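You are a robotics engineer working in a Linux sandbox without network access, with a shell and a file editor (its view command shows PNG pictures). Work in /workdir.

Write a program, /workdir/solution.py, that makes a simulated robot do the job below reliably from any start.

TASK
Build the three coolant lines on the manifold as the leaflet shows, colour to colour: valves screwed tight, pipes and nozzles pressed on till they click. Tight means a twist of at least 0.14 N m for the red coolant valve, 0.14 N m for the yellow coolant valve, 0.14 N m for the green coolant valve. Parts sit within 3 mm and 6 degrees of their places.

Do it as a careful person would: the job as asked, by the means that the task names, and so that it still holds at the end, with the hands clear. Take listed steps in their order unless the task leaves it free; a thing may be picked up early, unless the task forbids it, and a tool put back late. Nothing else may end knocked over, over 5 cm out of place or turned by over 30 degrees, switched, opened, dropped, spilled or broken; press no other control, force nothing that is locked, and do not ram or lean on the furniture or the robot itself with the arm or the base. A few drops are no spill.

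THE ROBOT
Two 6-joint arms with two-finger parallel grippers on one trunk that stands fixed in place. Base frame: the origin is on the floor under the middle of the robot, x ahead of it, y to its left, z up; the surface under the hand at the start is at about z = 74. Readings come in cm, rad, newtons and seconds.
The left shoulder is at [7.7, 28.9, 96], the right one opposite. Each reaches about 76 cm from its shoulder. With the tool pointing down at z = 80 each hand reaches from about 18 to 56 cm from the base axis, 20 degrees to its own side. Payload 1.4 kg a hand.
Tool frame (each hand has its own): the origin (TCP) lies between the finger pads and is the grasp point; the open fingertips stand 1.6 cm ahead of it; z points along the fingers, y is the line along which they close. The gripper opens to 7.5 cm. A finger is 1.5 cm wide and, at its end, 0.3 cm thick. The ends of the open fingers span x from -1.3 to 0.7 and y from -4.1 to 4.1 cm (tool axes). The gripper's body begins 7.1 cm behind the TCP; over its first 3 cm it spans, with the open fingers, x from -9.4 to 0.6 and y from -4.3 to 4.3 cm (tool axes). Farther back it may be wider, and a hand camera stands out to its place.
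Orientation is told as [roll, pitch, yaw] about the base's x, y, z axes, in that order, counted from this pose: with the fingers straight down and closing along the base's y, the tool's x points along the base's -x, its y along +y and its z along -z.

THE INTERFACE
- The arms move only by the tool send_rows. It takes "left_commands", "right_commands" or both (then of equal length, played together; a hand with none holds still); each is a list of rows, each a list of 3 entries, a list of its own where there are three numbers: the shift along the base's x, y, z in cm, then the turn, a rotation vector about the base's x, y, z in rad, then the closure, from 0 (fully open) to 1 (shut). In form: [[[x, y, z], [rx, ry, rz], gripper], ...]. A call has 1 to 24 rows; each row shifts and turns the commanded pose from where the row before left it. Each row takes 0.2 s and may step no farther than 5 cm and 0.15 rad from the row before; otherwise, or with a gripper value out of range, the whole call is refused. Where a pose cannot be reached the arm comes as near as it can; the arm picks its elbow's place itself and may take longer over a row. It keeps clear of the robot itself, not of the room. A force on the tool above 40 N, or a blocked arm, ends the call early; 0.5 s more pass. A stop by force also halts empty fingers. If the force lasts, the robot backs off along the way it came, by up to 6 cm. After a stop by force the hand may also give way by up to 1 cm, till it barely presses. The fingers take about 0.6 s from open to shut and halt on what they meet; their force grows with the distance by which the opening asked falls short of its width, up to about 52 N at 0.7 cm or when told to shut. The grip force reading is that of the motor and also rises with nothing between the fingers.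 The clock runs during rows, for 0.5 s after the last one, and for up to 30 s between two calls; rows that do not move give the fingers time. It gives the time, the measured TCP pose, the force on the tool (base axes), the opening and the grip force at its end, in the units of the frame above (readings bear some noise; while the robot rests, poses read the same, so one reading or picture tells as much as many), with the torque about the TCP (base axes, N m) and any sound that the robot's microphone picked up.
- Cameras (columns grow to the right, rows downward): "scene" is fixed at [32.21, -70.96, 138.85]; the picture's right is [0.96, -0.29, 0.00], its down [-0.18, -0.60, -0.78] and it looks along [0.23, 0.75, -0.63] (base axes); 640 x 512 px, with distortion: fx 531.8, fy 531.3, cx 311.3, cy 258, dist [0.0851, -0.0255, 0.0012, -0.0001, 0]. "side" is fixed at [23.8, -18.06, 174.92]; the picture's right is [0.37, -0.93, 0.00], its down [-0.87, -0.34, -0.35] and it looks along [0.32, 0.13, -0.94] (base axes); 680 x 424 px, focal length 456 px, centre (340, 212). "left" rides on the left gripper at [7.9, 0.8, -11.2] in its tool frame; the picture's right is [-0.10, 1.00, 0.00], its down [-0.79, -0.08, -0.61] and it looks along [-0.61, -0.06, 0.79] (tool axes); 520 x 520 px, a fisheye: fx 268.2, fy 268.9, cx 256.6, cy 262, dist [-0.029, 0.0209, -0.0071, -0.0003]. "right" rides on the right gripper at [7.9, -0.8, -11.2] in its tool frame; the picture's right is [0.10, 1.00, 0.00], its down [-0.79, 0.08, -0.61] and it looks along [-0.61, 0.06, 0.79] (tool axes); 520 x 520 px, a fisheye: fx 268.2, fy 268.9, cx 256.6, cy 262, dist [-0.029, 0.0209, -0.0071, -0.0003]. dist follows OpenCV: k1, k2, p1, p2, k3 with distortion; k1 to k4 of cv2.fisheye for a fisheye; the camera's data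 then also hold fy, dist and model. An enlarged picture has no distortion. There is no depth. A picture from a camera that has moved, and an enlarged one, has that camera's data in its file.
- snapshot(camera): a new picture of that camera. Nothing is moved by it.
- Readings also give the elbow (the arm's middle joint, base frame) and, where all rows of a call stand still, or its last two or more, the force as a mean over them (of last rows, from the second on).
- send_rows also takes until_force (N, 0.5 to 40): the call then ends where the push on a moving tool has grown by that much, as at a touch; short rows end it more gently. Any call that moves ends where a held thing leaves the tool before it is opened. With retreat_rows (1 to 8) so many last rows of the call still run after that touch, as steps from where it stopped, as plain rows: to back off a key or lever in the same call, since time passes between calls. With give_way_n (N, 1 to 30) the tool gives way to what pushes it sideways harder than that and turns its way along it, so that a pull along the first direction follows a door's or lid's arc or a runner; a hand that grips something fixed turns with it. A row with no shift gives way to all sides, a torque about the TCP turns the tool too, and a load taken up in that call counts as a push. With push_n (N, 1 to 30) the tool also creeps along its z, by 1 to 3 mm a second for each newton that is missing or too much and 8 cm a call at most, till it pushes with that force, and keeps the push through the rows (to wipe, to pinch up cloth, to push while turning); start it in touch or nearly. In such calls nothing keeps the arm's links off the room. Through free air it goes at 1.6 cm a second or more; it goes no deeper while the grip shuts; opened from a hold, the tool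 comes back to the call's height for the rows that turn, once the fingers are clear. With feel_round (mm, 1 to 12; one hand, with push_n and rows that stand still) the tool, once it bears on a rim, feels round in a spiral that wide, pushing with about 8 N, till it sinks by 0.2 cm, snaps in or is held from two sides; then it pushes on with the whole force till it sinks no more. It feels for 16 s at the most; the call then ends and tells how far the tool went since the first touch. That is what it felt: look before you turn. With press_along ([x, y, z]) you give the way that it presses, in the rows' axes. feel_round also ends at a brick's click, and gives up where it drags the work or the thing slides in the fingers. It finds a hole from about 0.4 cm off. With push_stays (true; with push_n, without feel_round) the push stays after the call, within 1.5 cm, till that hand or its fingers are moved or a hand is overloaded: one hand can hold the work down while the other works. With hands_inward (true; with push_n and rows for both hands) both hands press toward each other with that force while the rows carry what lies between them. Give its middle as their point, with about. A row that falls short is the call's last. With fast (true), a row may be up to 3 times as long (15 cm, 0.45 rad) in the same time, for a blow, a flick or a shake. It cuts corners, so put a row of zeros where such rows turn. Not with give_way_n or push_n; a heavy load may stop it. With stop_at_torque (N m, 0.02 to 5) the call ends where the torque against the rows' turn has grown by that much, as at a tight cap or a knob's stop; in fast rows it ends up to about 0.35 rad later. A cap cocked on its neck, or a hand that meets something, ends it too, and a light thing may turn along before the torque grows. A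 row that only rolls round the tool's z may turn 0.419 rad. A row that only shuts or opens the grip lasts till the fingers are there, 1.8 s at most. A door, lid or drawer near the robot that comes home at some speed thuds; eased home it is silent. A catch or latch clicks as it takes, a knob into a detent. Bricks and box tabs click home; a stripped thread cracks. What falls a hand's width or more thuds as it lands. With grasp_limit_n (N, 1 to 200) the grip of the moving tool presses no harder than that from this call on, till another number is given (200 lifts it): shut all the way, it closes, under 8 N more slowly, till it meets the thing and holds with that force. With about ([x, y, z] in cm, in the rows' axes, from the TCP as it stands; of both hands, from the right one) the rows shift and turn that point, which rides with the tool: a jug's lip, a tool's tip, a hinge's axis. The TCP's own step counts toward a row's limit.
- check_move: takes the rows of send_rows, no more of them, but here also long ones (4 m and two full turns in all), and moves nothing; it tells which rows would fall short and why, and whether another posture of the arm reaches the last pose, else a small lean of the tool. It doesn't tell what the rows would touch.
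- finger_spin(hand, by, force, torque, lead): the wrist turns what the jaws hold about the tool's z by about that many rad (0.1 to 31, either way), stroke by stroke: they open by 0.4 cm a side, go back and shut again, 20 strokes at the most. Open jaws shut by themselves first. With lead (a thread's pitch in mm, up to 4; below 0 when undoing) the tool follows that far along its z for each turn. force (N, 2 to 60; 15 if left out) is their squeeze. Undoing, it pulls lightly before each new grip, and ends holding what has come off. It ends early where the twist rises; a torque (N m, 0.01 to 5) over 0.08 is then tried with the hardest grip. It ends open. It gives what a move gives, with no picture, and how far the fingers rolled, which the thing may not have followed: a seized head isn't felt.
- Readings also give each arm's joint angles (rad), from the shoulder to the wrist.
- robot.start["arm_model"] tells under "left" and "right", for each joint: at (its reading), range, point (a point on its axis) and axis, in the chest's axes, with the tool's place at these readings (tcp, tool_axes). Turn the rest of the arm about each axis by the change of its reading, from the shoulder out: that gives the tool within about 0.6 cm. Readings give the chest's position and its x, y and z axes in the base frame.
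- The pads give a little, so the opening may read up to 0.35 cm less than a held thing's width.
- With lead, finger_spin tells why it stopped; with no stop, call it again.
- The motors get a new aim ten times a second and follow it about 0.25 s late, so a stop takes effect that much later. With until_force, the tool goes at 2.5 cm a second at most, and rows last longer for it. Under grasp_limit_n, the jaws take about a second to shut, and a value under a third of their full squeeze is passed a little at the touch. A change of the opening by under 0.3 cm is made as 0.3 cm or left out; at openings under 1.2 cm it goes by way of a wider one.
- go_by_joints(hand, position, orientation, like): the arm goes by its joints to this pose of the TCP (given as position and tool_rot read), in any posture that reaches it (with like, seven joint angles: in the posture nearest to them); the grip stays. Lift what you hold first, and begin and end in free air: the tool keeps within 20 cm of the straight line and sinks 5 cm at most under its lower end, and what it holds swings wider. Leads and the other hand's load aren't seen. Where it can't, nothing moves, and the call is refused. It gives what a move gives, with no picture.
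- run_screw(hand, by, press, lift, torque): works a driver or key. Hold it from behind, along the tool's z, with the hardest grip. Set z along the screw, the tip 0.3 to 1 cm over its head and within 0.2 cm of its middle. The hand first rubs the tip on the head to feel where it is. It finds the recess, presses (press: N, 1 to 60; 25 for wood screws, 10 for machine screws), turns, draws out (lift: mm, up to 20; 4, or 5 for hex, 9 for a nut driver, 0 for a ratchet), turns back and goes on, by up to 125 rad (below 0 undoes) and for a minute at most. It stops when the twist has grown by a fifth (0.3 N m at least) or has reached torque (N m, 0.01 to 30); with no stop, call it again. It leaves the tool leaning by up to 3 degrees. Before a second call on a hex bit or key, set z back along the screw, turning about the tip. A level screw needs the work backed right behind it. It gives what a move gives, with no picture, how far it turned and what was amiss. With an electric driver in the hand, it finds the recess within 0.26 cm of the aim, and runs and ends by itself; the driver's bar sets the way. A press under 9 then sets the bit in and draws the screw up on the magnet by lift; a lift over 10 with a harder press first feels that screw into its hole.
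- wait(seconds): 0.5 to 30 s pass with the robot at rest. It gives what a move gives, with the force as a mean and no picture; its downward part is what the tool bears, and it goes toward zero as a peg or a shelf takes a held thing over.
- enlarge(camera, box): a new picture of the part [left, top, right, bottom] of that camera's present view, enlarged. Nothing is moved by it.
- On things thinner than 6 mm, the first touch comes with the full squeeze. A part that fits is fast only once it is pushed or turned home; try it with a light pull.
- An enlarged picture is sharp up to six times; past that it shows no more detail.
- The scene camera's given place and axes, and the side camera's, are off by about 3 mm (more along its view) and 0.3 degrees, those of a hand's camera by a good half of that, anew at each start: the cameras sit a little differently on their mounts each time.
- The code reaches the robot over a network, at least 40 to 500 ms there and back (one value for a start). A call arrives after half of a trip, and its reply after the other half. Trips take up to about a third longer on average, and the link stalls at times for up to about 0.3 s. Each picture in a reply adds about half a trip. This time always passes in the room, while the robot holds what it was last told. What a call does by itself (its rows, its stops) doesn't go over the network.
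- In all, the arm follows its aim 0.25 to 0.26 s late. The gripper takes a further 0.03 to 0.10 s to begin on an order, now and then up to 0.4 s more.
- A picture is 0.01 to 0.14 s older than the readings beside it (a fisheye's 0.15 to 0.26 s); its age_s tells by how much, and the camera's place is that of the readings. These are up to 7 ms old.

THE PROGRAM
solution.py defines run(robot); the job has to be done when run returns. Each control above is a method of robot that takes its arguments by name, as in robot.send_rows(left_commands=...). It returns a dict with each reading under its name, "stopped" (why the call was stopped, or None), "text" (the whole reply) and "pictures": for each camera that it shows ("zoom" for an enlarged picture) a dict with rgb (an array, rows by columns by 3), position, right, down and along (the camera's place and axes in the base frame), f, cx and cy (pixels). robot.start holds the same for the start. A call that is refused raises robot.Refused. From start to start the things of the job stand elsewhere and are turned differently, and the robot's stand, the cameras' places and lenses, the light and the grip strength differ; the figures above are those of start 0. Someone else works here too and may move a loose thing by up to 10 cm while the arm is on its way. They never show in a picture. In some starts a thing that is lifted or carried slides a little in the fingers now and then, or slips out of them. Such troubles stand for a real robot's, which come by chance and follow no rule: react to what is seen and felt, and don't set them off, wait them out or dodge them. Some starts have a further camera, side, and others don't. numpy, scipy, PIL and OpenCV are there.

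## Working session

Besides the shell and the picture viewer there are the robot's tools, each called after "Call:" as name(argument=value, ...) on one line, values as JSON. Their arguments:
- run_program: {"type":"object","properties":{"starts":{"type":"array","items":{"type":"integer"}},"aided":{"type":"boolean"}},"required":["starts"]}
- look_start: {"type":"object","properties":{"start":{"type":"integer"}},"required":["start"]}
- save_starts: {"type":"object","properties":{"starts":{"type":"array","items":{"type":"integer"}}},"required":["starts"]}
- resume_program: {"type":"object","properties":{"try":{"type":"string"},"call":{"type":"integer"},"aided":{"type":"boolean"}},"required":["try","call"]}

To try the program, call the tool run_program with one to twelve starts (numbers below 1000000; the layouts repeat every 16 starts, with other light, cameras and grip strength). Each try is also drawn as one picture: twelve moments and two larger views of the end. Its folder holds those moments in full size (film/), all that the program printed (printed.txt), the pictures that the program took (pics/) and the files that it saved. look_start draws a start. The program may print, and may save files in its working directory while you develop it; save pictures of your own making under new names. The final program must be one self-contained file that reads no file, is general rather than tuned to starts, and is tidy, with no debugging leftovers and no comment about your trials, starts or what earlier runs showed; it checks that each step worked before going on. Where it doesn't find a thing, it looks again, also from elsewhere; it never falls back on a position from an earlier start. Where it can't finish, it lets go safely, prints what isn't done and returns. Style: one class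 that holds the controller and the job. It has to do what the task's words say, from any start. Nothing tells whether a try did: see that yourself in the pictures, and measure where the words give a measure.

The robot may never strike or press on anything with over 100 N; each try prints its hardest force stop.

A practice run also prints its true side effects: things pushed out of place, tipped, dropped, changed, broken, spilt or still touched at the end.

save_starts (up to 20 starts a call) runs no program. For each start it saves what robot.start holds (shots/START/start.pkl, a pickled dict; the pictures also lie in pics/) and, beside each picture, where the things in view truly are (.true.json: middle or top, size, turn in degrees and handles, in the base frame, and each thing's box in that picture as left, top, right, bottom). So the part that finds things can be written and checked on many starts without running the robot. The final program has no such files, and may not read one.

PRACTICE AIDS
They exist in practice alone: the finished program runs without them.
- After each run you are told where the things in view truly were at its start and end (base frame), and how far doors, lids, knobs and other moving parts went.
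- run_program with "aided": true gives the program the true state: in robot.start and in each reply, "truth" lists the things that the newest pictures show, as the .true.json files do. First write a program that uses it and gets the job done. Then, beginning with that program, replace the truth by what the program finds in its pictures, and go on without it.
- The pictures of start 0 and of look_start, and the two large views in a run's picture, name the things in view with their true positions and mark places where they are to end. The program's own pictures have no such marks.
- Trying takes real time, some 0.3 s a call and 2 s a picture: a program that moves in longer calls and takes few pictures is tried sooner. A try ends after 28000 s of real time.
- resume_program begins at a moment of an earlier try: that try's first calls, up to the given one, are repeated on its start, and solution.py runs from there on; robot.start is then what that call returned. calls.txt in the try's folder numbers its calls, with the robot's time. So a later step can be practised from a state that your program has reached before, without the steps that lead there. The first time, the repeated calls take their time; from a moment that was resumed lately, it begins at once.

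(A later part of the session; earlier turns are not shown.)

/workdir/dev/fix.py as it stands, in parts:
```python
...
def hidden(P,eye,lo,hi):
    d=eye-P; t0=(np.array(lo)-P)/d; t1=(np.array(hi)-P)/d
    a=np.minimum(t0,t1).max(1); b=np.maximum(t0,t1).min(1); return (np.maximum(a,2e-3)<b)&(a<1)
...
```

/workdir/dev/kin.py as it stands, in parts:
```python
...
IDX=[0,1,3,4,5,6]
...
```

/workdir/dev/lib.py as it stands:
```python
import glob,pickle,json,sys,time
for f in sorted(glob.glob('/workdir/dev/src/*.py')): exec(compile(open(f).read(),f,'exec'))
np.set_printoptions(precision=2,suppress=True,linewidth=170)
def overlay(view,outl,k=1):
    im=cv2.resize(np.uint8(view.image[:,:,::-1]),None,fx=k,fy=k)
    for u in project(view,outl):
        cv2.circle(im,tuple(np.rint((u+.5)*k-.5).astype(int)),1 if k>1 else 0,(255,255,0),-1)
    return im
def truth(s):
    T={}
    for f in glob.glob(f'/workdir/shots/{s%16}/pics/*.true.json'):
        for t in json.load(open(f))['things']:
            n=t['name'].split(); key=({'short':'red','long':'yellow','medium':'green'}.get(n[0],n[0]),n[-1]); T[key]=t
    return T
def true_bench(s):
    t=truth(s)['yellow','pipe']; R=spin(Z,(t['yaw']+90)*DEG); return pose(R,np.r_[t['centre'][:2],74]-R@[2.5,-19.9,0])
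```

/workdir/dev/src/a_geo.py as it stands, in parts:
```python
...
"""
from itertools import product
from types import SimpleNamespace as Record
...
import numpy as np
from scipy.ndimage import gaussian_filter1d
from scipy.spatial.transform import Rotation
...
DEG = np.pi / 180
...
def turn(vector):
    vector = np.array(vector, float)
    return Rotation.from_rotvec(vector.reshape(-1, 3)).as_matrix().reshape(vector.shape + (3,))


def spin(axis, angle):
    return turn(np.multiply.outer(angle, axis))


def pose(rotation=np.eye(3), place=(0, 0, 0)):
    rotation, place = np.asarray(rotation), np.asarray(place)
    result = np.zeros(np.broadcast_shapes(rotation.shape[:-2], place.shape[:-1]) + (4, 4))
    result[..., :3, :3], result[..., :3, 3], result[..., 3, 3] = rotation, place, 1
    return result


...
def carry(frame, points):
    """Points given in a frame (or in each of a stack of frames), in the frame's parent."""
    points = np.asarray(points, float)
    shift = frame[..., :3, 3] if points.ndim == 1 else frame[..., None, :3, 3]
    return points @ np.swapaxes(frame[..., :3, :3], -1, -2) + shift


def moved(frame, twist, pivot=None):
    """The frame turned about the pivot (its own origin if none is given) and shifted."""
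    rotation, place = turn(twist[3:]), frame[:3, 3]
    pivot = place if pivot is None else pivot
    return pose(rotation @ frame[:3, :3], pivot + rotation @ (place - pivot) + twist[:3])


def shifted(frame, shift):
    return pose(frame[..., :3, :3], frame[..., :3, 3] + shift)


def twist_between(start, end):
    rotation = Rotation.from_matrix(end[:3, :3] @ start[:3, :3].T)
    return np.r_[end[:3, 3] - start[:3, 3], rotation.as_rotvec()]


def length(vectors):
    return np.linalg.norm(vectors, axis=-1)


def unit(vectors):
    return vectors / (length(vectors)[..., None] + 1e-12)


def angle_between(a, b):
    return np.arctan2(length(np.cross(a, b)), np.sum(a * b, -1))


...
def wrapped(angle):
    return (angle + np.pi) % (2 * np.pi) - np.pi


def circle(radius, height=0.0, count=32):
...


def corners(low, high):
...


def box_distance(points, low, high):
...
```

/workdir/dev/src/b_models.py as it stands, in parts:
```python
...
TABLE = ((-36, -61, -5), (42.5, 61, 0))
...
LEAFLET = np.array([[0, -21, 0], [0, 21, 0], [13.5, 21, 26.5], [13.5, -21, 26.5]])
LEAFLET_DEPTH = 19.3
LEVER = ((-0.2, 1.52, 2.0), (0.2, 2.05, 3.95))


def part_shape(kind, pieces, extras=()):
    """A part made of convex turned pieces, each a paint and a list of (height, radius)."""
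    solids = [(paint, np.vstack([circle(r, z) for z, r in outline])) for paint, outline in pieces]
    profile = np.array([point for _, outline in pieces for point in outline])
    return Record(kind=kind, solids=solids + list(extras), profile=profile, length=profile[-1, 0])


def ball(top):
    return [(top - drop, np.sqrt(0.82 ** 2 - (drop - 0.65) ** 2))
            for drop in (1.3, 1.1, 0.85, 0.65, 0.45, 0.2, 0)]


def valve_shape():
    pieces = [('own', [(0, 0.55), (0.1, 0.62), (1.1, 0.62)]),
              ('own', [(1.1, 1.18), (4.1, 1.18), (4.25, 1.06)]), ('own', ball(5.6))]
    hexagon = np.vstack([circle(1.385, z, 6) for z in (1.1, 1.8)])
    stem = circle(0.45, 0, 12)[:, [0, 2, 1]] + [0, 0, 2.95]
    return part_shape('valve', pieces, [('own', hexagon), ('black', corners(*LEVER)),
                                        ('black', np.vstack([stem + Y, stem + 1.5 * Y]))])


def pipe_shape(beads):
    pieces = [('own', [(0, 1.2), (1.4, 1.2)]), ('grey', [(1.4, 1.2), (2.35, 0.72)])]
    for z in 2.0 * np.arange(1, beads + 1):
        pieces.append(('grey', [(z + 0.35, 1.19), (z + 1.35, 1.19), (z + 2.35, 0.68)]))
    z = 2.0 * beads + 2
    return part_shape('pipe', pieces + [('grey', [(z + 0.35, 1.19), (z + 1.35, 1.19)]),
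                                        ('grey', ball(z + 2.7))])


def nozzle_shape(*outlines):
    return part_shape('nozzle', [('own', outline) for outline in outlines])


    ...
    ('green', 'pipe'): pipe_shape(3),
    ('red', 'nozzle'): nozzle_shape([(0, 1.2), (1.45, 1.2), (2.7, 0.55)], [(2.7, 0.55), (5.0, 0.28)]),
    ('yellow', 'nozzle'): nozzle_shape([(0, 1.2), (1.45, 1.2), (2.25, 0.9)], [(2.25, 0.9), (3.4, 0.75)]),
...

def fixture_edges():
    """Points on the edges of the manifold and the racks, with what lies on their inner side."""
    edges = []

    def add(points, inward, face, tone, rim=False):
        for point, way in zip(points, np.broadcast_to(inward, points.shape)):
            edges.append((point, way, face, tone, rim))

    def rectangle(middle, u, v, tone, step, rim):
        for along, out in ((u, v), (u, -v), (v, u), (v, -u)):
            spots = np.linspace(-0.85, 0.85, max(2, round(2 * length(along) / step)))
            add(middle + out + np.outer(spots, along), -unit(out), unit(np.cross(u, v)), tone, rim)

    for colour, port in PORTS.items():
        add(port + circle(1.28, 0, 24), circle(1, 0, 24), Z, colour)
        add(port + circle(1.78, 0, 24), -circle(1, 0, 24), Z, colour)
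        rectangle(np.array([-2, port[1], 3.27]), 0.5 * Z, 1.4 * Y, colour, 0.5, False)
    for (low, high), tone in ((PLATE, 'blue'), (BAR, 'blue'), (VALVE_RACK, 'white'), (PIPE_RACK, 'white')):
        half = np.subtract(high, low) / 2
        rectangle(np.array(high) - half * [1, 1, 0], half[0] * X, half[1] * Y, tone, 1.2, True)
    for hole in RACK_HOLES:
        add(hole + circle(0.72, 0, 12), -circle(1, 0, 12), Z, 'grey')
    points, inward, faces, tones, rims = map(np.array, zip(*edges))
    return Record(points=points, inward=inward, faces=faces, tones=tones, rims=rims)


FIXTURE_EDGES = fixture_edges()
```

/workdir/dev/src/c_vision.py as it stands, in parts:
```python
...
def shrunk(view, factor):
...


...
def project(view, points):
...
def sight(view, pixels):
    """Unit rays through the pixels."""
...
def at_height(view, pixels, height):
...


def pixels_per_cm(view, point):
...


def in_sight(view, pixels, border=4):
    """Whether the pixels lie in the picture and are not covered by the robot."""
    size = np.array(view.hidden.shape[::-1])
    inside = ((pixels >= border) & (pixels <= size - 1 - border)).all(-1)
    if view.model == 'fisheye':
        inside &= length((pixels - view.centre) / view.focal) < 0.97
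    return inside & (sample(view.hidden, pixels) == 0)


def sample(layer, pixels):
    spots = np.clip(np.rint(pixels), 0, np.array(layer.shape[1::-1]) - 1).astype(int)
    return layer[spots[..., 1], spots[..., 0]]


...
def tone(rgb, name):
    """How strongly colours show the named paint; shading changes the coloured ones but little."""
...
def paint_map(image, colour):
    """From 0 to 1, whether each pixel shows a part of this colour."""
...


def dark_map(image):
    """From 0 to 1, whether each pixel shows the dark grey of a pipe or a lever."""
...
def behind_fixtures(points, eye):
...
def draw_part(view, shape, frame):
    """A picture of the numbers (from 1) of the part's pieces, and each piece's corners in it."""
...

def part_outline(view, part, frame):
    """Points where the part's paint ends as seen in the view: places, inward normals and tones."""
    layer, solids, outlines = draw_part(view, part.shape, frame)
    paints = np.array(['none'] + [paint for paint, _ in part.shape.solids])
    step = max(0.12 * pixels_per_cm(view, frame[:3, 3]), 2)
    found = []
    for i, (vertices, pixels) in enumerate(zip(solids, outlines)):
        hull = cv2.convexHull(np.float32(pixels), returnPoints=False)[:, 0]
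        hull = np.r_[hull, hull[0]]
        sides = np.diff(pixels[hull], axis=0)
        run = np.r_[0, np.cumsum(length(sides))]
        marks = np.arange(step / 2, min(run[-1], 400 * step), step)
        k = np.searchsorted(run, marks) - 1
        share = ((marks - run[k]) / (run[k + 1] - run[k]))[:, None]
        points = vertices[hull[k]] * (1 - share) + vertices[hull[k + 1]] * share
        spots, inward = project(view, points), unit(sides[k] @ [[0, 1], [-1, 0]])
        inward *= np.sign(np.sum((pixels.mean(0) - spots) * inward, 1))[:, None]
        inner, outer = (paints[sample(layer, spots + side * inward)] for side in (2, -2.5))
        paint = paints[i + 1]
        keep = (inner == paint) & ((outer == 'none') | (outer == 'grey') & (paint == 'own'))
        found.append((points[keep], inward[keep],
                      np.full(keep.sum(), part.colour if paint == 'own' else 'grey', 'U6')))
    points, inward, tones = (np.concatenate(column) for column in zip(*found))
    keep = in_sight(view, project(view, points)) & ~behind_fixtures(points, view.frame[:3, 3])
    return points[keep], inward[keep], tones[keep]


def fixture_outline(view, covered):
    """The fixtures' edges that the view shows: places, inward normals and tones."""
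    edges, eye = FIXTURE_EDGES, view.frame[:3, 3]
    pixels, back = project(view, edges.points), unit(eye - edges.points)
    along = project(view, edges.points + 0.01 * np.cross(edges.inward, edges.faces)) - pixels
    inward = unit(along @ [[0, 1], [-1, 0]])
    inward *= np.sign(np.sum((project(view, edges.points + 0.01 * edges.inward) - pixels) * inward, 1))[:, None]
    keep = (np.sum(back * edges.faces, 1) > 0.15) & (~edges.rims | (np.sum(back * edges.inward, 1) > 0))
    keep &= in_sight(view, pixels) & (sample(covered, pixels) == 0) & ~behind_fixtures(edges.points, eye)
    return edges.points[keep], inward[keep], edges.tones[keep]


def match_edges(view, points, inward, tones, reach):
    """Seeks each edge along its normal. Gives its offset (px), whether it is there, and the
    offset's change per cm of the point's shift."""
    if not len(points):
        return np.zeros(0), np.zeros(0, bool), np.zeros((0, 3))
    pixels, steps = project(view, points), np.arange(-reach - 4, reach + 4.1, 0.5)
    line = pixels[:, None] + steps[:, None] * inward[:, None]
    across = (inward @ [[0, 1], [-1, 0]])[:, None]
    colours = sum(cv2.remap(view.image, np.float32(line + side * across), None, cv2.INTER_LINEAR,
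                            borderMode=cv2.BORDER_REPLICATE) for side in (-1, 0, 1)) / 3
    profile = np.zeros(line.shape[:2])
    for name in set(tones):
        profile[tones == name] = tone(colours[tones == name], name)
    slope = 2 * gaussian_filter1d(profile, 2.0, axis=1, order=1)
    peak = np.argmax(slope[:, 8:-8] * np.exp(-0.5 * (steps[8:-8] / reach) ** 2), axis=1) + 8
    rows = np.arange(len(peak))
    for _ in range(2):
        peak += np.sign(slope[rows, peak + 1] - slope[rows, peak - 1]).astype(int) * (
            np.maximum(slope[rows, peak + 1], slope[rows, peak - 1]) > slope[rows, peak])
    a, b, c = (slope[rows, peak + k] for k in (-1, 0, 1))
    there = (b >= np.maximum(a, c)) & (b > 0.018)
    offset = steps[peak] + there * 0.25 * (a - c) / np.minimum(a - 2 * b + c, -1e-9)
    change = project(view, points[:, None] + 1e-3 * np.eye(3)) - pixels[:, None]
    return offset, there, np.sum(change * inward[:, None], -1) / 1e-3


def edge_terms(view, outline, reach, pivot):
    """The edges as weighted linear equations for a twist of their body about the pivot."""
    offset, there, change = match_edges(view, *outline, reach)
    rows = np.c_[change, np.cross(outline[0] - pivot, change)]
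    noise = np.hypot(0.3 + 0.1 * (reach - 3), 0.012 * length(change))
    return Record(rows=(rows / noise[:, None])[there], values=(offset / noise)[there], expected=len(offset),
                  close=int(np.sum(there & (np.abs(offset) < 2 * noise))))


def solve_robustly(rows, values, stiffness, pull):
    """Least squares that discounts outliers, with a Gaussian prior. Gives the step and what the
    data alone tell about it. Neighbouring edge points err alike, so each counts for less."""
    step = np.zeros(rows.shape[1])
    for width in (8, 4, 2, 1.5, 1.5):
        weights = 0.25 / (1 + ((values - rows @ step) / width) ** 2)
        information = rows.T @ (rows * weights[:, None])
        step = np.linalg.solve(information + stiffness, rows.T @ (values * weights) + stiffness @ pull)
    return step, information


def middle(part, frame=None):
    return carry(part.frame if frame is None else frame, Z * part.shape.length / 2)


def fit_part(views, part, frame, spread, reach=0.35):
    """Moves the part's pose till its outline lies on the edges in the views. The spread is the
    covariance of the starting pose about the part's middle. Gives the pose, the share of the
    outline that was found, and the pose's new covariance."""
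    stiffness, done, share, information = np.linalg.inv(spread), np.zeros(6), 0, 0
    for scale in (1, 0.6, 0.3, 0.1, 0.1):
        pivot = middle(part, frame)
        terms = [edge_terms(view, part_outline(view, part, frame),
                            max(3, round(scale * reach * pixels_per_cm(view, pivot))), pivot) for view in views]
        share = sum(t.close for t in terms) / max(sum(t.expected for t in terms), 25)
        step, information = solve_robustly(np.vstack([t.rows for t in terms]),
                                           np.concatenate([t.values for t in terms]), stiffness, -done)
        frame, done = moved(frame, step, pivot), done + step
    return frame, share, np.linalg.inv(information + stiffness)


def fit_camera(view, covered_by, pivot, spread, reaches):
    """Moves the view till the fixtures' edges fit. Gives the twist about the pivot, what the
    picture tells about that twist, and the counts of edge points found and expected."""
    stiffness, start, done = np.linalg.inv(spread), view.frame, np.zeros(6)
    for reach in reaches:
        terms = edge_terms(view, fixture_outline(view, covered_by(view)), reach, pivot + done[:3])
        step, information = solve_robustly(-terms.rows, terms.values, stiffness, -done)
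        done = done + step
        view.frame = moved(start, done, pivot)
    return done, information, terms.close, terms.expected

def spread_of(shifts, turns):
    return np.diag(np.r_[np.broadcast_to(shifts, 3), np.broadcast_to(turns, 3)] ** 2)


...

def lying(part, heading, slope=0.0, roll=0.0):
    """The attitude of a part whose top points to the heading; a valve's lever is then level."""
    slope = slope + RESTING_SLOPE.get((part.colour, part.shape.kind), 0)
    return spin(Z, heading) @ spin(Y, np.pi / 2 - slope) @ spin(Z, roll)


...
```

```bash
cd /workdir/dev; cp -r src src_old; python3 - <<'E'
p='src/c_vision.py'; s=open(p).read()
a=s.index("def part_outline"); b=s.index("def match_edges")
old=s[a:b]
new=old.replace("def part_outline(view, part, frame):","def part_outline(view, part, covered):").replace("draw_part(view, part.shape, frame)","draw_part(view, part.shape, part.frame)").replace("pixels_per_cm(view, frame[:3, 3])","pixels_per_cm(view, middle(part))")
new=new.replace("keep = in_sight(view, project(view, points)) & ~behind_fixtures(points, view.frame[:3, 3])","keep = in_sight(view, project(view, points), covered) & ~behind_fixtures(points, view.frame[:3, 3])")
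new=new.replace("keep &= in_sight(view, pixels) & (sample(covered, pixels) == 0) & ~behind_fixtures(edges.points, eye)","keep &= in_sight(view, pixels, covered) & ~behind_fixtures(edges.points, eye)")
new+='''def outlines_in(view, bodies, parts):
    """The outline of each body, less what the robot and the other parts cover."""
    eye = view.frame[:3, 3]
    covers = [(part, silhouette(view, part, 0.15)) for part in parts]
    result = []
    for body in bodies:
        covered = view.hidden * (body.holder != view.camera)
        for part, cover in covers:
            if body is FIXED or length(middle(part) - eye) < length(middle(body) - eye) - 1e-6:
                covered = covered | cover
        result.append(fixture_outline(view, covered) if body is FIXED else part_outline(view, body, covered))
    return result


'''
s=s[:a]+'''def silhouette(view, part, border):
    layer = np.uint8(draw_part(view, part.shape, part.frame)[0] > 0)
    return grown(layer, border * pixels_per_cm(view, middle(part))) if layer.any() else layer


'''+new+s[b:]
a=s.index("def in_sight"); b=s.index("def sample")
s=s[:a]+'''def in_sight(view, pixels, covered=None, border=4):
    """Whether the pixels lie in the picture and are not covered (by the robot, if nothing is named)."""
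    size = np.array(view.hidden.shape[::-1])
    inside = ((pixels >= border) & (pixels <= size - 1 - border)).all(-1)
    if view.model == 'fisheye':
        inside &= length((pixels - view.centre) / view.focal) < 0.97
    return inside & (sample(view.hidden if covered is None else covered, pixels) == 0)


def grown(layer, radius):
    width = 2 * int(np.clip(round(radius), 1, 25)) + 1
    return cv2.dilate(layer, cv2.getStructuringElement(cv2.MORPH_ELLIPSE, (width, width)))


'''+s[b:]
a=s.index("def edge_terms"); b=s.index("def spread_of")
s=s[:a]+'''def solve_robustly(rows, values, stiffness, pull):
    """Least squares that discounts outliers, with a Gaussian prior. Gives the step and its
    covariance. Neighbouring edge points err alike, so each counts for less."""
    step = np.zeros(rows.shape[1])
    for width in (8, 4, 2, 1.5, 1.5):
        weights = 0.25 / (1 + ((values - rows @ step) / width) ** 2)
        covariance = np.linalg.inv(rows.T @ (rows * weights[:, None]) + stiffness)
        step = covariance @ (rows.T @ (values * weights) + stiffness @ pull)
    return step, covariance


def middle(part):
    return carry(part.frame, Z * part.shape.length / 2)


def freedom(things, spread, pivot):
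    """An unknown twist about the pivot that moves these views and parts together."""
    return Record(things=things, spread=spread, pivot=pivot, twist=np.zeros(6))


def adjust(views, bodies, freedoms, parts, reach):
    """Spends the freedoms on laying the bodies' outlines on the edges in the views, which are
    sought up to reach (cm) away. Leaves with each freedom its twist and its new spread, and with
    each body the count and the share of its edge points that were found."""
    stiffness = block_diag(*[np.linalg.inv(each.spread) for each in freedoms])
    for scale in (1, 0.6, 0.3, 0.1, 0.1):
        rows, values, found, sought = [], [], np.zeros(len(bodies)), np.zeros(len(bodies))
        for view in views:
            for i, (points, inward, tones) in enumerate(outlines_in(view, bodies, parts)):
                if not len(points):
                    continue
                distance = np.median(length(points - view.frame[:3, 3]))
                pixels = int(np.clip(scale * reach * view.focal[0] / distance, 3, 30))
                offset, there, change = match_edges(view, points, inward, tones, pixels)
                noise = np.hypot(0.3 + 0.1 * (pixels - 3), 0.015 * length(change))
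                row = [np.c_[change, np.cross(points - each.pivot, change)]
                       * (among(bodies[i], each.things) - among(view, each.things)) for each in freedoms]
                rows.append((np.hstack(row) / noise[:, None])[there])
                values.append((offset / noise)[there])
                found[i] += np.sum(there & (np.abs(offset) < 2.5 * noise))
                sought[i] += len(points)
        steps, covariance = solve_robustly(np.vstack(rows + [stiffness[:0]]), np.concatenate(values + [[]]),
                                           stiffness, -np.concatenate([each.twist for each in freedoms]))
        for each, step in zip(freedoms, steps.reshape(-1, 6)):
            for thing in each.things:
                thing.frame = moved(thing.frame, step, each.pivot)
            each.twist, each.pivot = each.twist + step, each.pivot + step[:3]
    for i, each in enumerate(freedoms):
        each.left = covariance[6 * i:6 * i + 6, 6 * i:6 * i + 6]
    for body, count, total in zip(bodies, found, sought):
        body.found, body.share = count, count / max(total, 25)


def rough_turn(view, parts, angle):
    """The rotation of the view, up to this angle, that lays the fixtures best on its edges."""
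    points, inward, tones = outlines_in(view, [FIXED], parts)[0]
    if len(points) < 40:
        return np.zeros(3)
    ticks = np.arange(-angle, angle, 2 / view.focal[0]) * view.focal[0]
    shifts = np.stack(np.meshgrid(ticks, ticks), -1).reshape(-1, 1, 2)
    pixels, blurred, scores = project(view, points), cv2.GaussianBlur(view.image, (0, 0), 1.3), 0
    for name in set(tones):
        layer, own = tone(blurred, name), tones == name
        inner, outer = (sample(layer, pixels[own] + shifts + side * inward[own]) for side in (2, -2))
        scores = scores + np.clip(inner - outer, -0.1, 0.25).sum(1)
    centre = np.median(pixels, axis=0)
    seen, expected = sight(view, centre + shifts[scores.argmax(), 0]), sight(view, centre)
    return np.cross(seen, expected)


'''+s[b:]
s=s.replace("""    if not len(points):
        return np.zeros(0), np.zeros(0, bool), np.zeros((0, 3))
""","")
a=s.index("def lying(")
s=s[:a]+'''def find_leaflet(views):
    """The pose of the leaflet: its white face is sought against what lies around it."""
    ends = np.roll(LEAFLET, -1, axis=0)
    border = np.vstack([np.linspace(a, b, 14)[1:-1] for a, b in zip(LEAFLET, ends)])
    inward = np.repeat(unit(np.roll(ends - LEAFLET, -1, axis=0)), 12, axis=0)
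    layers = [cv2.GaussianBlur(tone(view.image, 'white'), (0, 0), 0.8) for view in views]
    best = np.array([18, 0, 0.0])
    for span, counts in (((6, 18, 18 * DEG), (13, 37, 15)), ((1, 1, 2.5 * DEG), (9, 9, 9))):
        grid = best + np.array(list(product(*[np.linspace(-s, s, n) for s, n in zip(span, counts)])))
        frames, scores = pose(spin(Z, grid[:, 2]), grid * [1, 1, 0]), 0
        for view, layer in zip(views, layers):
            inner, outer = (project(view, carry(frames, border + side * inward)) for side in (0.55, -0.55))
            contrast = np.clip(sample(layer, inner) - sample(layer, outer), -0.05, 0.15)
            scores = scores + np.sum(contrast * in_sight(view, inner) * in_sight(view, outer), 1)
        best = grid[scores.argmax()]
    return scores.max(), frames[scores.argmax()]


def lying(part, heading, slope=0.0, roll=0.0):
    """The attitude of a part whose top points to the heading; a valve's lever is then level."""
    return spin(Z, heading) @ spin(Y, np.pi / 2 - slope - part.shape.slope) @ spin(Z, roll)


def centred(part, rotation, place):
    return pose(rotation, place - rotation[..., 2] * part.shape.length / 2)


def attitudes(part):
    """The ways in which the part can rest, each with the height of its middle."""
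    valve, half = part.kind == 'valve', part.shape.length / 2
    ways = [(lying(part, heading, slope, roll), part.shape.height + half * abs(slope) * 0.7)
            for heading in np.arange(0, 360, 10 if half > 3 else 15) * DEG
            for slope in (0, 16 * DEG, -16 * DEG) for roll in ((0, np.pi) if valve else (0,))]
    for heading in np.arange(0, 360, 45 if valve else 360) * DEG:
        ways.append((spin(Z, heading), half + (0 if part.kind == 'nozzle' else 0.75)))
    if part.kind == 'nozzle':
        ways.append((spin(X, np.pi), half))
    return ways


def evidence_maps(view, colour, unknown):
    """For the colour and for dark paint: from -1 (not there) to 1 (there), 0 where unknown."""
    known = (unknown == 0) & (view.hidden == 0)
    return [np.float32((2 * layer - 1) * known) for layer in (paint_map(view.image, colour), dark_map(view.image))]


def stencils(view, part):
    """Weights for the evidence maps that add up to 1 if the picture shows just this part."""
    layer = draw_part(view, part.shape, part.frame)[0]
    own = np.uint8([False] + [paint == 'own' for paint, _ in part.shape.solids])[layer]
    whole, width, pipe = np.uint8(layer > 0), 0.3 * pixels_per_cm(view, middle(part)), part.kind == 'pipe'
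    layers = [(2.0 * own - grown(own, width)) * (2 if pipe else 1),
              whole - own - 0.5 * pipe * (grown(whole, width) - whole)]
    total = sum(np.abs(layer).sum() for layer in layers) + 1e-9
    return [np.float32(layer / total) for layer in layers]


def likeness(view, part, evidence):
    return float(sum(np.sum(a * b) for a, b in zip(stencils(view, part), evidence)))


def placed(part, frame):
    """A copy of the part at another pose."""
    return Record(**{**vars(part), 'frame': frame})


def stains(view, colour, unknown, least):
    """The middle pixels of the patches of this colour of at least this many cm2, largest first."""
    layer = np.uint8((paint_map(view.image, colour) > 0.5) & (unknown == 0) & (view.hidden == 0))
    _, _, stats, centres = cv2.connectedComponentsWithStats(layer)
    found = []
    for area, centre in zip(stats[1:, 4], centres[1:]):
        point = at_height(view, centre, 1.5) if area > 5 else None
        if point is not None and box_distance(point * [1, 1, 0], *TABLE) < 1:
            found.append((area / pixels_per_cm(view, point) ** 2, centre))
    return [centre for area, centre in sorted(found, key=lambda stain: -stain[0]) if area > least]


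def likely_poses(view, part, pixel, unknown, count=5):
    """The best few resting poses of the part whose colour covers about this pixel."""
    factor = min(1, 8 / pixels_per_cm(view, at_height(view, pixel, 1.2)))
    small = shrunk(view, factor)
    evidence = evidence_maps(small, part.colour, cv2.resize(unknown, small.hidden.shape[::-1]))
    pixel, slack, results = (pixel + 0.5) * factor - 0.5, 20, []
    evidence = [np.pad(layer, slack) for layer in evidence]
    for rotation, height in attitudes(part):
        anchor = rotation[:, 2] * (0.7 - part.shape.length / 2) * (part.kind == 'pipe')
        start = at_height(small, pixel, height + anchor[2])
        weights = stencils(small, placed(part, centred(part, rotation, start - anchor)))
        x, y, w, h = cv2.boundingRect(np.uint8((weights[0] != 0) | (weights[1] != 0)))
        if not w:
            continue
        scores = sum(cv2.matchTemplate(layer[y:y + h + 2 * slack, x:x + w + 2 * slack],
                                       weight[y:y + h, x:x + w], cv2.TM_CCORR)
                     for layer, weight in zip(evidence, weights))
        _, score, _, spot = cv2.minMaxLoc(scores)
        place = at_height(small, pixel + spot - slack, height + anchor[2]) - anchor
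        results.append((score, centred(part, rotation, place)))
    chosen, axes = [], slice(1, 3) if part.kind == 'valve' else slice(2, 3)
    for score, frame in sorted(results, key=lambda result: -result[0]):
        if score > 0.25 and len(chosen) < count and all(
                angle_between(frame[:3, axes].T, other[:3, axes].T).max() > 25 * DEG for other in chosen):
            chosen.append(frame)
    return chosen


def fitted(view, part, frame, evidence, others):
    """A copy of the part, fitted to the view from this resting pose, with a score up to 1."""
    trial = placed(part, frame)
    upright = abs(frame[2, 2]) > 0.9
    spread = spread_of([0.5, 0.5, 0.2], [0.03, 0.03, 0.4] if upright else 0.15)
    adjust([view], [trial], [freedom([trial], spread, middle(trial))], others, 0.35)
    trial.score = 0.75 * likeness(view, trial, evidence) + 0.25 * trial.share
    return trial
'''
open(p,'w').write(s)

p='src/a_geo.py'; s=open(p).read()
s=s.replace("from scipy.ndimage import gaussian_filter1d","from scipy.linalg import block_diag\nfrom scipy.ndimage import distance_transform_edt, gaussian_filter1d")
a=s.index("def moved"); b=s.index("def shifted")
s=s[:a]+'''def moved(frame, twist, pivot=None):
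    """The frame turned about the pivot (its own origin if none is given) and shifted."""
    rotation, place = turn(twist[..., 3:]), frame[..., :3, 3]
    if pivot is not None:
        place = pivot + (rotation @ (place - pivot)[..., None])[..., 0]
    return pose(rotation @ frame[..., :3, :3], place + twist[..., :3])


'''+s[b:]
s+='''

def among(thing, things):
    return int(any(thing is other for other in things))
'''
open(p,'w').write(s)

p='src/b_models.py'; s=open(p).read()
a=s.index("def part_shape"); b=s.index("def ball")
s=s[:a]+'''def part_shape(pieces, extras=(), height=1.2, slope=0.0):
    """A part made of convex turned pieces, each a paint and a list of (height, radius). It lies
    with its middle at this height and its axis at this slope. Its map gives the distance from it
    by height and radius."""
    solids = [(paint, np.vstack([circle(r, z) for z, r in outline])) for paint, outline in pieces]
    profile = np.array([point for _, outline in pieces for point in outline])
    z, r = np.mgrid[-4:profile[-1, 0] + 4:MAP_STEP, 0:6:MAP_STEP]
    inside = np.zeros(z.shape, bool)
    for _, outline in pieces:
        inside |= r <= np.interp(z, *np.transpose(outline), left=-1, right=-1)
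    distances = (distance_transform_edt(~inside) - distance_transform_edt(inside)) * MAP_STEP
    heights = np.linspace(0.4, profile[-1, 0] - 0.4, int(profile[-1, 0] / 0.7))
    radii = np.interp(heights, z[:, 0], (inside * r).max(1))
    return Record(solids=solids + list(extras), length=profile[-1, 0], height=height, slope=slope,
                  map=distances, heights=heights, radii=radii)


'''+s[b:]
s=s.replace("LEVER = (","MAP_STEP = 0.04\nLEVER = (")
s=s.replace("""part_shape('valve', pieces, [('own', hexagon), ('black', corners(*LEVER)),
                                        ('black'""","""part_shape(pieces, [('own', hexagon), ('black', corners(*LEVER)),
                               ('black'""")
s=s.replace("""part_shape('pipe', pieces + [('grey', [(z + 0.35, 1.19), (z + 1.35, 1.19)]),
                                        ('grey', ball(z + 2.7))])""","""part_shape(pieces + [('grey', [(z + 0.35, 1.19), (z + 1.35, 1.19)]), ('grey', ball(z + 2.7))])""")
s=s.replace("""def nozzle_shape(*outlines):
    return part_shape('nozzle', [('own', outline) for outline in outlines])""","""def nozzle_shape(waist, tip, height, slope):
    return part_shape([('own', [(0, 1.2), (1.43, 1.2), waist]), ('own', [waist] + tip)], (), height, slope)""")
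a=s.index("    ('red', 'nozzle'): nozzle_shape"); b=s.index("def fixture_edges")
s=s[:a]+"""    ('red', 'nozzle'): nozzle_shape((2.7, 0.55), [(5.0, 0.28)], 0.9, -14 * DEG),
    ('yellow', 'nozzle'): nozzle_shape((2.25, 0.9), [(3.4, 0.75)], 1.1, -12 * DEG),
    ('green', 'nozzle'): nozzle_shape((2.1, 0.86), [(3.45, 1.5), (3.8, 1.5)], 1.4, 5 * DEG),
}


"""+s[b:]
s=s.replace("""    return Record(points=points, inward=inward, faces=faces, tones=tones, rims=rims)


FIXTURE_EDGES = fixture_edges()""","""    return Record(points=points, inward=inward, faces=faces, tones=tones, rims=rims, holder=None)


FIXED = fixture_edges()""")
open(p,'w').write(s)
s=open('src/c_vision.py').read().replace("FIXTURE_EDGES","FIXED"); open('src/c_vision.py','w').write(s)
E
cat > src/d_arm.py <<'E'


# ---------------------------------------------------------------- the arms
# Joint angles are counted alike for both arms: azimuth, shoulder, elbow, wrist pitch, wrist yaw
# and roll. With no roll, the hand's camera is on the side that faces the shoulder.

LINKS = (2.0, 26.4, 25.26, 7.4)
STRAIGHT_ELBOW = 0.24
TOOL = np.array([4.4, 0, 16.64])
LOWEST = np.array([-2.5, -1.53, 0.42, -1.53, -1.45, -2.05])
HIGHEST = np.array([2.5, 2.05, 3.05, 1.53, 1.45, 2.05])
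DEAD_BAND = np.array([0.26, 0.8, 0.63, 0.52, 0.54, 0.38]) * DEG
PLAY = np.array([0.16, 0.05, 0.05, 0.06, 0.1, 0.08]) * DEG
FULL_OPENING = 7.5
ROBOT_BOXES = [((-40, -43, 0), (17, 43, 90)), ((-40, -14, 0), (12, 14, 160))]
LOCAL_ERROR = spread_of(0.06, 0.15 * DEG)


def chain(root, joints):
    """Points on the six joints' axes, those axes, and the tool's pose."""
    azimuth, shoulder, elbow, pitch, yaw, roll = np.moveaxis(joints, -1, 0)
    base = root[:3, :3] @ spin(Z, azimuth)
    upper, fore, wrist = (base @ spin(Y, angle) for angle in (
        shoulder, shoulder + elbow - STRAIGHT_ELBOW, shoulder + elbow + pitch))
    tool = wrist @ spin(X, yaw) @ spin(Z, roll)
    ways = np.stack([base[..., 0], base[..., 0], upper[..., 2], fore[..., 2], wrist[..., 2], wrist[..., 2]], -2)
    points = root[:3, 3] + np.cumsum(ways * np.r_[0, LINKS, 0][:, None], -2)
    axes = np.stack([base[..., 2], base[..., 1], base[..., 1], base[..., 1], wrist[..., 0], tool[..., 2]], -2)
    return Record(points=points, axes=axes, tool=pose(tool, points[..., 5, :] + tool @ TOOL))


def solve_joints(root, tool):
    """The joint angles for a pose. Beyond reach, the elbow's angle runs on past straight."""
    local = inverse(root) @ tool
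    wrist = carry(local, -TOOL)
    azimuth = np.arctan2(wrist[..., 1], wrist[..., 0])
    rest = spin(Z, -azimuth) @ local[..., :3, :3]
    pitch = wrapped(np.arctan2(rest[..., 0, 2], rest[..., 2, 2]) - 2.4) + 2.4
    out = length(wrist[..., :2]) - LINKS[0] - LINKS[3] * np.sin(pitch)
    up = wrist[..., 2] - LINKS[3] * np.cos(pitch)
    cosine = (out ** 2 + up ** 2 - LINKS[1] ** 2 - LINKS[2] ** 2) / (2 * LINKS[1] * LINKS[2])
    bend = np.arccos(np.clip(cosine, -1, 1)) - np.maximum(cosine - 1, 0)
    shoulder = np.arctan2(out, up) - np.arctan2(LINKS[2] * np.sin(bend), LINKS[1] + LINKS[2] * np.cos(bend))
    elbow = bend + STRAIGHT_ELBOW
    return np.stack([azimuth, shoulder, elbow, pitch - shoulder - elbow, -np.arcsin(np.clip(rest[..., 1, 2], -1, 1)),
                     np.arctan2(rest[..., 1, 0], rest[..., 1, 1])], -1)


def leeway(joints):
    """How far the joints are from their nearest limit; below zero they are beyond it."""
    return np.minimum(joints - LOWEST, HIGHEST - joints).min(-1)


def jacobian(links):
    shifts = np.cross(links.axes, links.tool[..., None, :3, 3] - links.points)
    return np.swapaxes(np.concatenate([shifts, links.axes], -1), -1, -2)


def error_modes(links):
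    """The twists of the hand from each cause of error, at its usual size: offsets of the joints,
    their sag under the hand's weight, and misplaced mounts at the base and at the tool."""
    joints, rotation = jacobian(links), links.tool[..., :3, :3]
    weight = carry(links.tool, [-4.4, 0, -12])[..., None, :] - links.points
    load = np.sum(np.cross(weight, -Z) * links.axes, -1)[..., None, :] / 30
    lever = np.swapaxes(np.cross(np.eye(3), links.tool[..., None, :3, 3] - links.points[..., :1, :]), -1, -2)
    none, same = np.zeros_like(rotation), np.zeros_like(rotation) + np.eye(3)
    base = np.block([[0.5 * same, 0.4 * DEG * lever], [none, 0.4 * DEG * same]])
    tool = np.block([[0.2 * rotation, none], [none, 0.3 * DEG * rotation]])
    sag = (joints * load)[..., 1:5] * np.array([0.7, 0.7, 2.5, 2.5]) * DEG
    return np.concatenate([joints * np.array([0.7, 1, 1, 2, 2, 2]) * DEG, sag, base, tool], -1)


def nearness(joints, others):
    return np.exp(-np.sum((joints[..., None, :] - others) ** 2, -1) / 0.4)


def new_errors():
    return Record(joints=np.zeros((0, 6)), modes=np.zeros((0, 22)), twists=np.zeros(0), noises=[],
                  inverse=np.zeros((0, 0)), weights=np.zeros(0))


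def learn_error(errors, joints, links, twist, noise):
    """Adds a sighting to the Gaussian process that tells how the hand lies off its readings."""
    errors.joints, errors.modes = np.vstack([errors.joints, joints]), np.vstack([errors.modes, error_modes(links)])
    errors.twists, errors.noises = np.r_[errors.twists, twist], errors.noises + [noise]
    local = np.kron(nearness(errors.joints, errors.joints), LOCAL_ERROR)
    errors.inverse = np.linalg.inv(errors.modes @ errors.modes.T + local + block_diag(*errors.noises))
    errors.weights = errors.inverse @ errors.twists


def hand_error(errors, joints, links):
    return (error_modes(links) @ (errors.modes.T @ errors.weights)
            + nearness(joints, errors.joints) @ errors.weights.reshape(-1, 6) @ LOCAL_ERROR)


def hand_spread(errors, joints, links):
    modes = error_modes(links)
    shared = modes @ errors.modes.T + np.kron(nearness(joints, errors.joints), LOCAL_ERROR)
    return modes @ modes.T + LOCAL_ERROR - shared @ errors.inverse @ shared.T


def hand_at(arm, joints):
    """Where the hand truly is at these joint angles."""
    links = chain(arm.root, joints)
    return moved(links.tool, hand_error(arm.errors, joints, links))


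def joints_for(arm, hand):
    """The joint angles that truly bring the hand to this pose."""
    joints = solve_joints(arm.root, hand)
    for _ in range(3):
        joints = solve_joints(arm.root, moved(hand, -hand_error(arm.errors, joints, chain(arm.root, joints))))
    return joints


def finger_balls():
    """Balls (x, y, z, radius) that fill the finger on the tool's +y side when it is shut."""
    balls = []
    for z in (1.45, 1.0, 0.5, 0, -0.7, -1.5, -2.4, -3.4, -4.4, -5.4, -6.3):
        radius = np.interp(z, (-6.2, -1.5, 1.45), (1.15, 0.45, 0.15))
        back = np.interp(z, (-6, -5.3, -4, -2, 0, 1.6), (-9.4, -8, -5.2, -3.2, -1.3, -0.2))
        count = 1 + int(np.ceil((0.7 - back - 2 * radius) / max(0.6, 1.8 * radius)))
        balls += [(x, radius, z, radius) for x in np.linspace(back + radius, 0.7 - radius, count)]
    return np.array(balls)


FINGER = finger_balls()
PALM = np.array([(x, y, -8.3, 1.5) for x in (-8.2, -5.7, -3.1, -0.6) for y in (-3.2, -1.1, 1.1, 3.2)]
                + [(-4.4, 0, z, 3.5) for z in (-11.5, -14, -16.6, -19)]
                + [(x, 0, -12.5, 1.1) for x in (0, 1.7, 3.4, 5.1, 6.8)]
                + [(8.7, y, -12.2, 2.1) for y in (-0.6, 0.6)])


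def hand_balls(opening):
    finger = FINGER + [0, opening / 2, 0, 0]
    return np.vstack([finger, finger * [1, -1, 1, 1], PALM])


def part_balls(part):
    balls = np.c_[np.outer(part.shape.heights, Z), part.shape.radii]
    lever = [(0, 1.7, z, 0.35) for z in (2.3, 3.0, 3.7)]
    return np.vstack([balls, lever]) if part.kind == 'valve' else balls


def carry_balls(frame, balls):
    points = carry(frame, balls[:, :3])
    return np.concatenate([points, np.broadcast_to(balls[:, 3:], points.shape[:-1] + (1,))], -1)


def link_balls(links):
    shoulder, elbow, wrist, swivel = (links.points[..., i, None, :] for i in (1, 2, 3, 4))
    points = np.concatenate([shoulder + (elbow - shoulder) * np.linspace(0.4, 1, 4)[:, None],
                             elbow + (wrist - elbow) * np.linspace(0.2, 1, 5)[:, None],
                             swivel - links.axes[..., 4, None, :] * np.array([[2], [5]])], -2)
    radii = np.r_[[4.5] * 3, 5.5, [4.5] * 4, 5, 4.2, 4.2]
    return np.concatenate([points, np.broadcast_to(radii[:, None], points.shape[:-1] + (1,))], -1)


def part_distance(part, points):
    local = carry(inverse(part.frame), points)
    cells = np.stack([length(local[..., :2]), local[..., 2] + 4], -1) / MAP_STEP
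    distance = sample(part.shape.map, cells)
    if part.kind == 'valve':
        distance = np.minimum(distance, box_distance(local, *LEVER))
        distance = np.minimum(distance, np.maximum(length(local[..., :2]) - 1.36, np.abs(local[..., 2] - 1.45) - 0.35))
    return distance


def leaflet_distance(frame, points):
    x, y, z = np.moveaxis(carry(inverse(frame), points), -1, 0)
    face = unit(LEAFLET[3] - LEAFLET[0])
    return np.max([z * face[0] - x * face[2], np.abs(y) - LEAFLET[1, 1], z - LEAFLET[2, 2],
                   x - LEAFLET_DEPTH], axis=0)


def gap_to(balls, distance, low, high):
    """For each set of balls, its least gap to a thing that lies within the box, up to 3 cm."""
    near = np.ones(balls.shape[:-1], bool)
    for axis in range(3):
        near &= np.abs(balls[..., axis] - (low[axis] + high[axis]) / 2) < balls[..., 3] + 3 + (high[axis] - low[axis]) / 2
    gaps = np.full(near.shape, 3.0)
    if near.any():
        gaps[near] = np.minimum(distance(balls[near][:, :3]) - balls[near][:, 3], 3)
    return gaps.min(-1)


def gap_to_part(balls, part):
    ends = carry(part.frame, [Z * 0, Z * part.shape.length])
    return gap_to(balls, partial(part_distance, part), ends.min(0) - 1.5, ends.max(0) + 1.5)


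def gap_to_box(balls, low, high):
    return gap_to(balls, partial(box_distance, low=low, high=high), low, high)
E
sed -i 's/^from itertools import product/from functools import partial\nfrom itertools import product/' src/a_geo.py
cat > t7.py <<'E'
from lib import *
D,V=pickle.load(open('b.pkl','rb')); IDX=[0,1,3,4,5,6]
print(len(FINGER),len(PALM))
for s in (15,9,31):
  for h in ('right','left'):
    sg=1 if h=='right' else -1; root=pose(np.eye(3),[6,-30*sg,96]); cv=lambda q:(np.array(q)-[0,0,0,0,np.pi/2,0])*[sg,1,1,1,sg,sg]
    arm=Record(root=root,errors=new_errors()); res=[]
    for _,_,qc,r,k,p0,Rr,p1,R1,e,n in [v for v in V if v[0]==s and v[1]==h and v[4]=='pic' and v[10]>100]:
        T=pose(Rotation.from_euler('xyz',r[h+'_tool_rot']).as_matrix()@np.diag([-1,1,-1]),r[h+'_position']); q=solve_joints(root,T)
        assert abs(q-cv(np.array(r[h+'_joint angles'])[IDX])).max()<.02
        Tt=pose(R1,p1)@inverse(pose(Rr,p0))@T; q=q-PLAY*np.clip((cv(qc)-q)/DEAD_BAND,-1,1); L=chain(root,q)
        res.append(np.r_[twist_between(hand_at(arm,q),Tt),np.sqrt(np.diag(hand_spread(arm.errors,q,L)))])
        learn_error(arm.errors,q,L,twist_between(L.tool,Tt),spread_of(.04,.1*DEG))
        assert abs(joints_for(arm,hand_at(arm,q))-q).max()<2e-3
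    res=np.array(res)*([1,1,1,57,57,57]*2); print(s,h,res[0,:6],res[1,:6],res[3,:6],np.sqrt((res[6:]**2).mean(0)))
E
python3 t7.py
```

```text
45 27
15 right [-0.43  0.54  1.19 -0.05 -3.17  0.24] [ 0.24  0.21 -0.46  0.34 -0.29  0.11] [-0.01  0.03 -0.03 -0.31 -0.13  0.03] [0.09 0.09 0.08 0.12 0.19 0.13 0.06 0.06 0.06 0.15 0.15 0.14]
15 left [ 0.97  0.32  0.14  4.05 -1.14 -1.69] [-0.03 -0.14 -0.07 -0.11  0.01 -0.2 ] [-0.09  0.04 -0.03  0.17 -0.16  0.  ] [0.08 0.07 0.05 0.11 0.18 0.1  0.06 0.06 0.06 0.15 0.15 0.13]
9 right [ 0.19  0.18 -0.06  0.56  0.42  1.01] [ 0.    0.   -0.18  0.01 -0.5  -0.21] [ 0.07  0.01 -0.06 -0.27 -0.11  0.14] [0.06 0.04 0.03 0.09 0.19 0.1  0.06 0.06 0.06 0.15 0.15 0.14]
9 left [-0.26 -0.43 -0.09 -0.76 -1.25  1.35] [-0.03  0.15  0.   -0.01  0.12 -0.08] [-0.12 -0.01  0.   -0.   -0.25 -0.2 ] [0.06 0.07 0.03 0.14 0.15 0.1  0.06 0.06 0.06 0.15 0.15 0.13]
31 right [-0.35  0.83  1.4  -0.06 -3.68  0.55] [ 0.32  0.18 -0.62  0.37 -0.58 -0.14] [ 0.01  0.03 -0.06 -0.32  0.01  0.09] [0.1  0.05 0.06 0.17 0.22 0.18 0.06 0.06 0.06 0.15 0.15 0.14]
31 left [ 0.39  0.39  0.16  3.68 -0.95 -1.32] [ 0.09  0.06  0.08  0.35  0.1  -0.3 ] [-0.07  0.16 -0.14  0.1  -0.07 -0.14] [0.1  0.08 0.06 0.19 0.23 0.25 0.06 0.06 0.06 0.15 0.15 0.13]
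```

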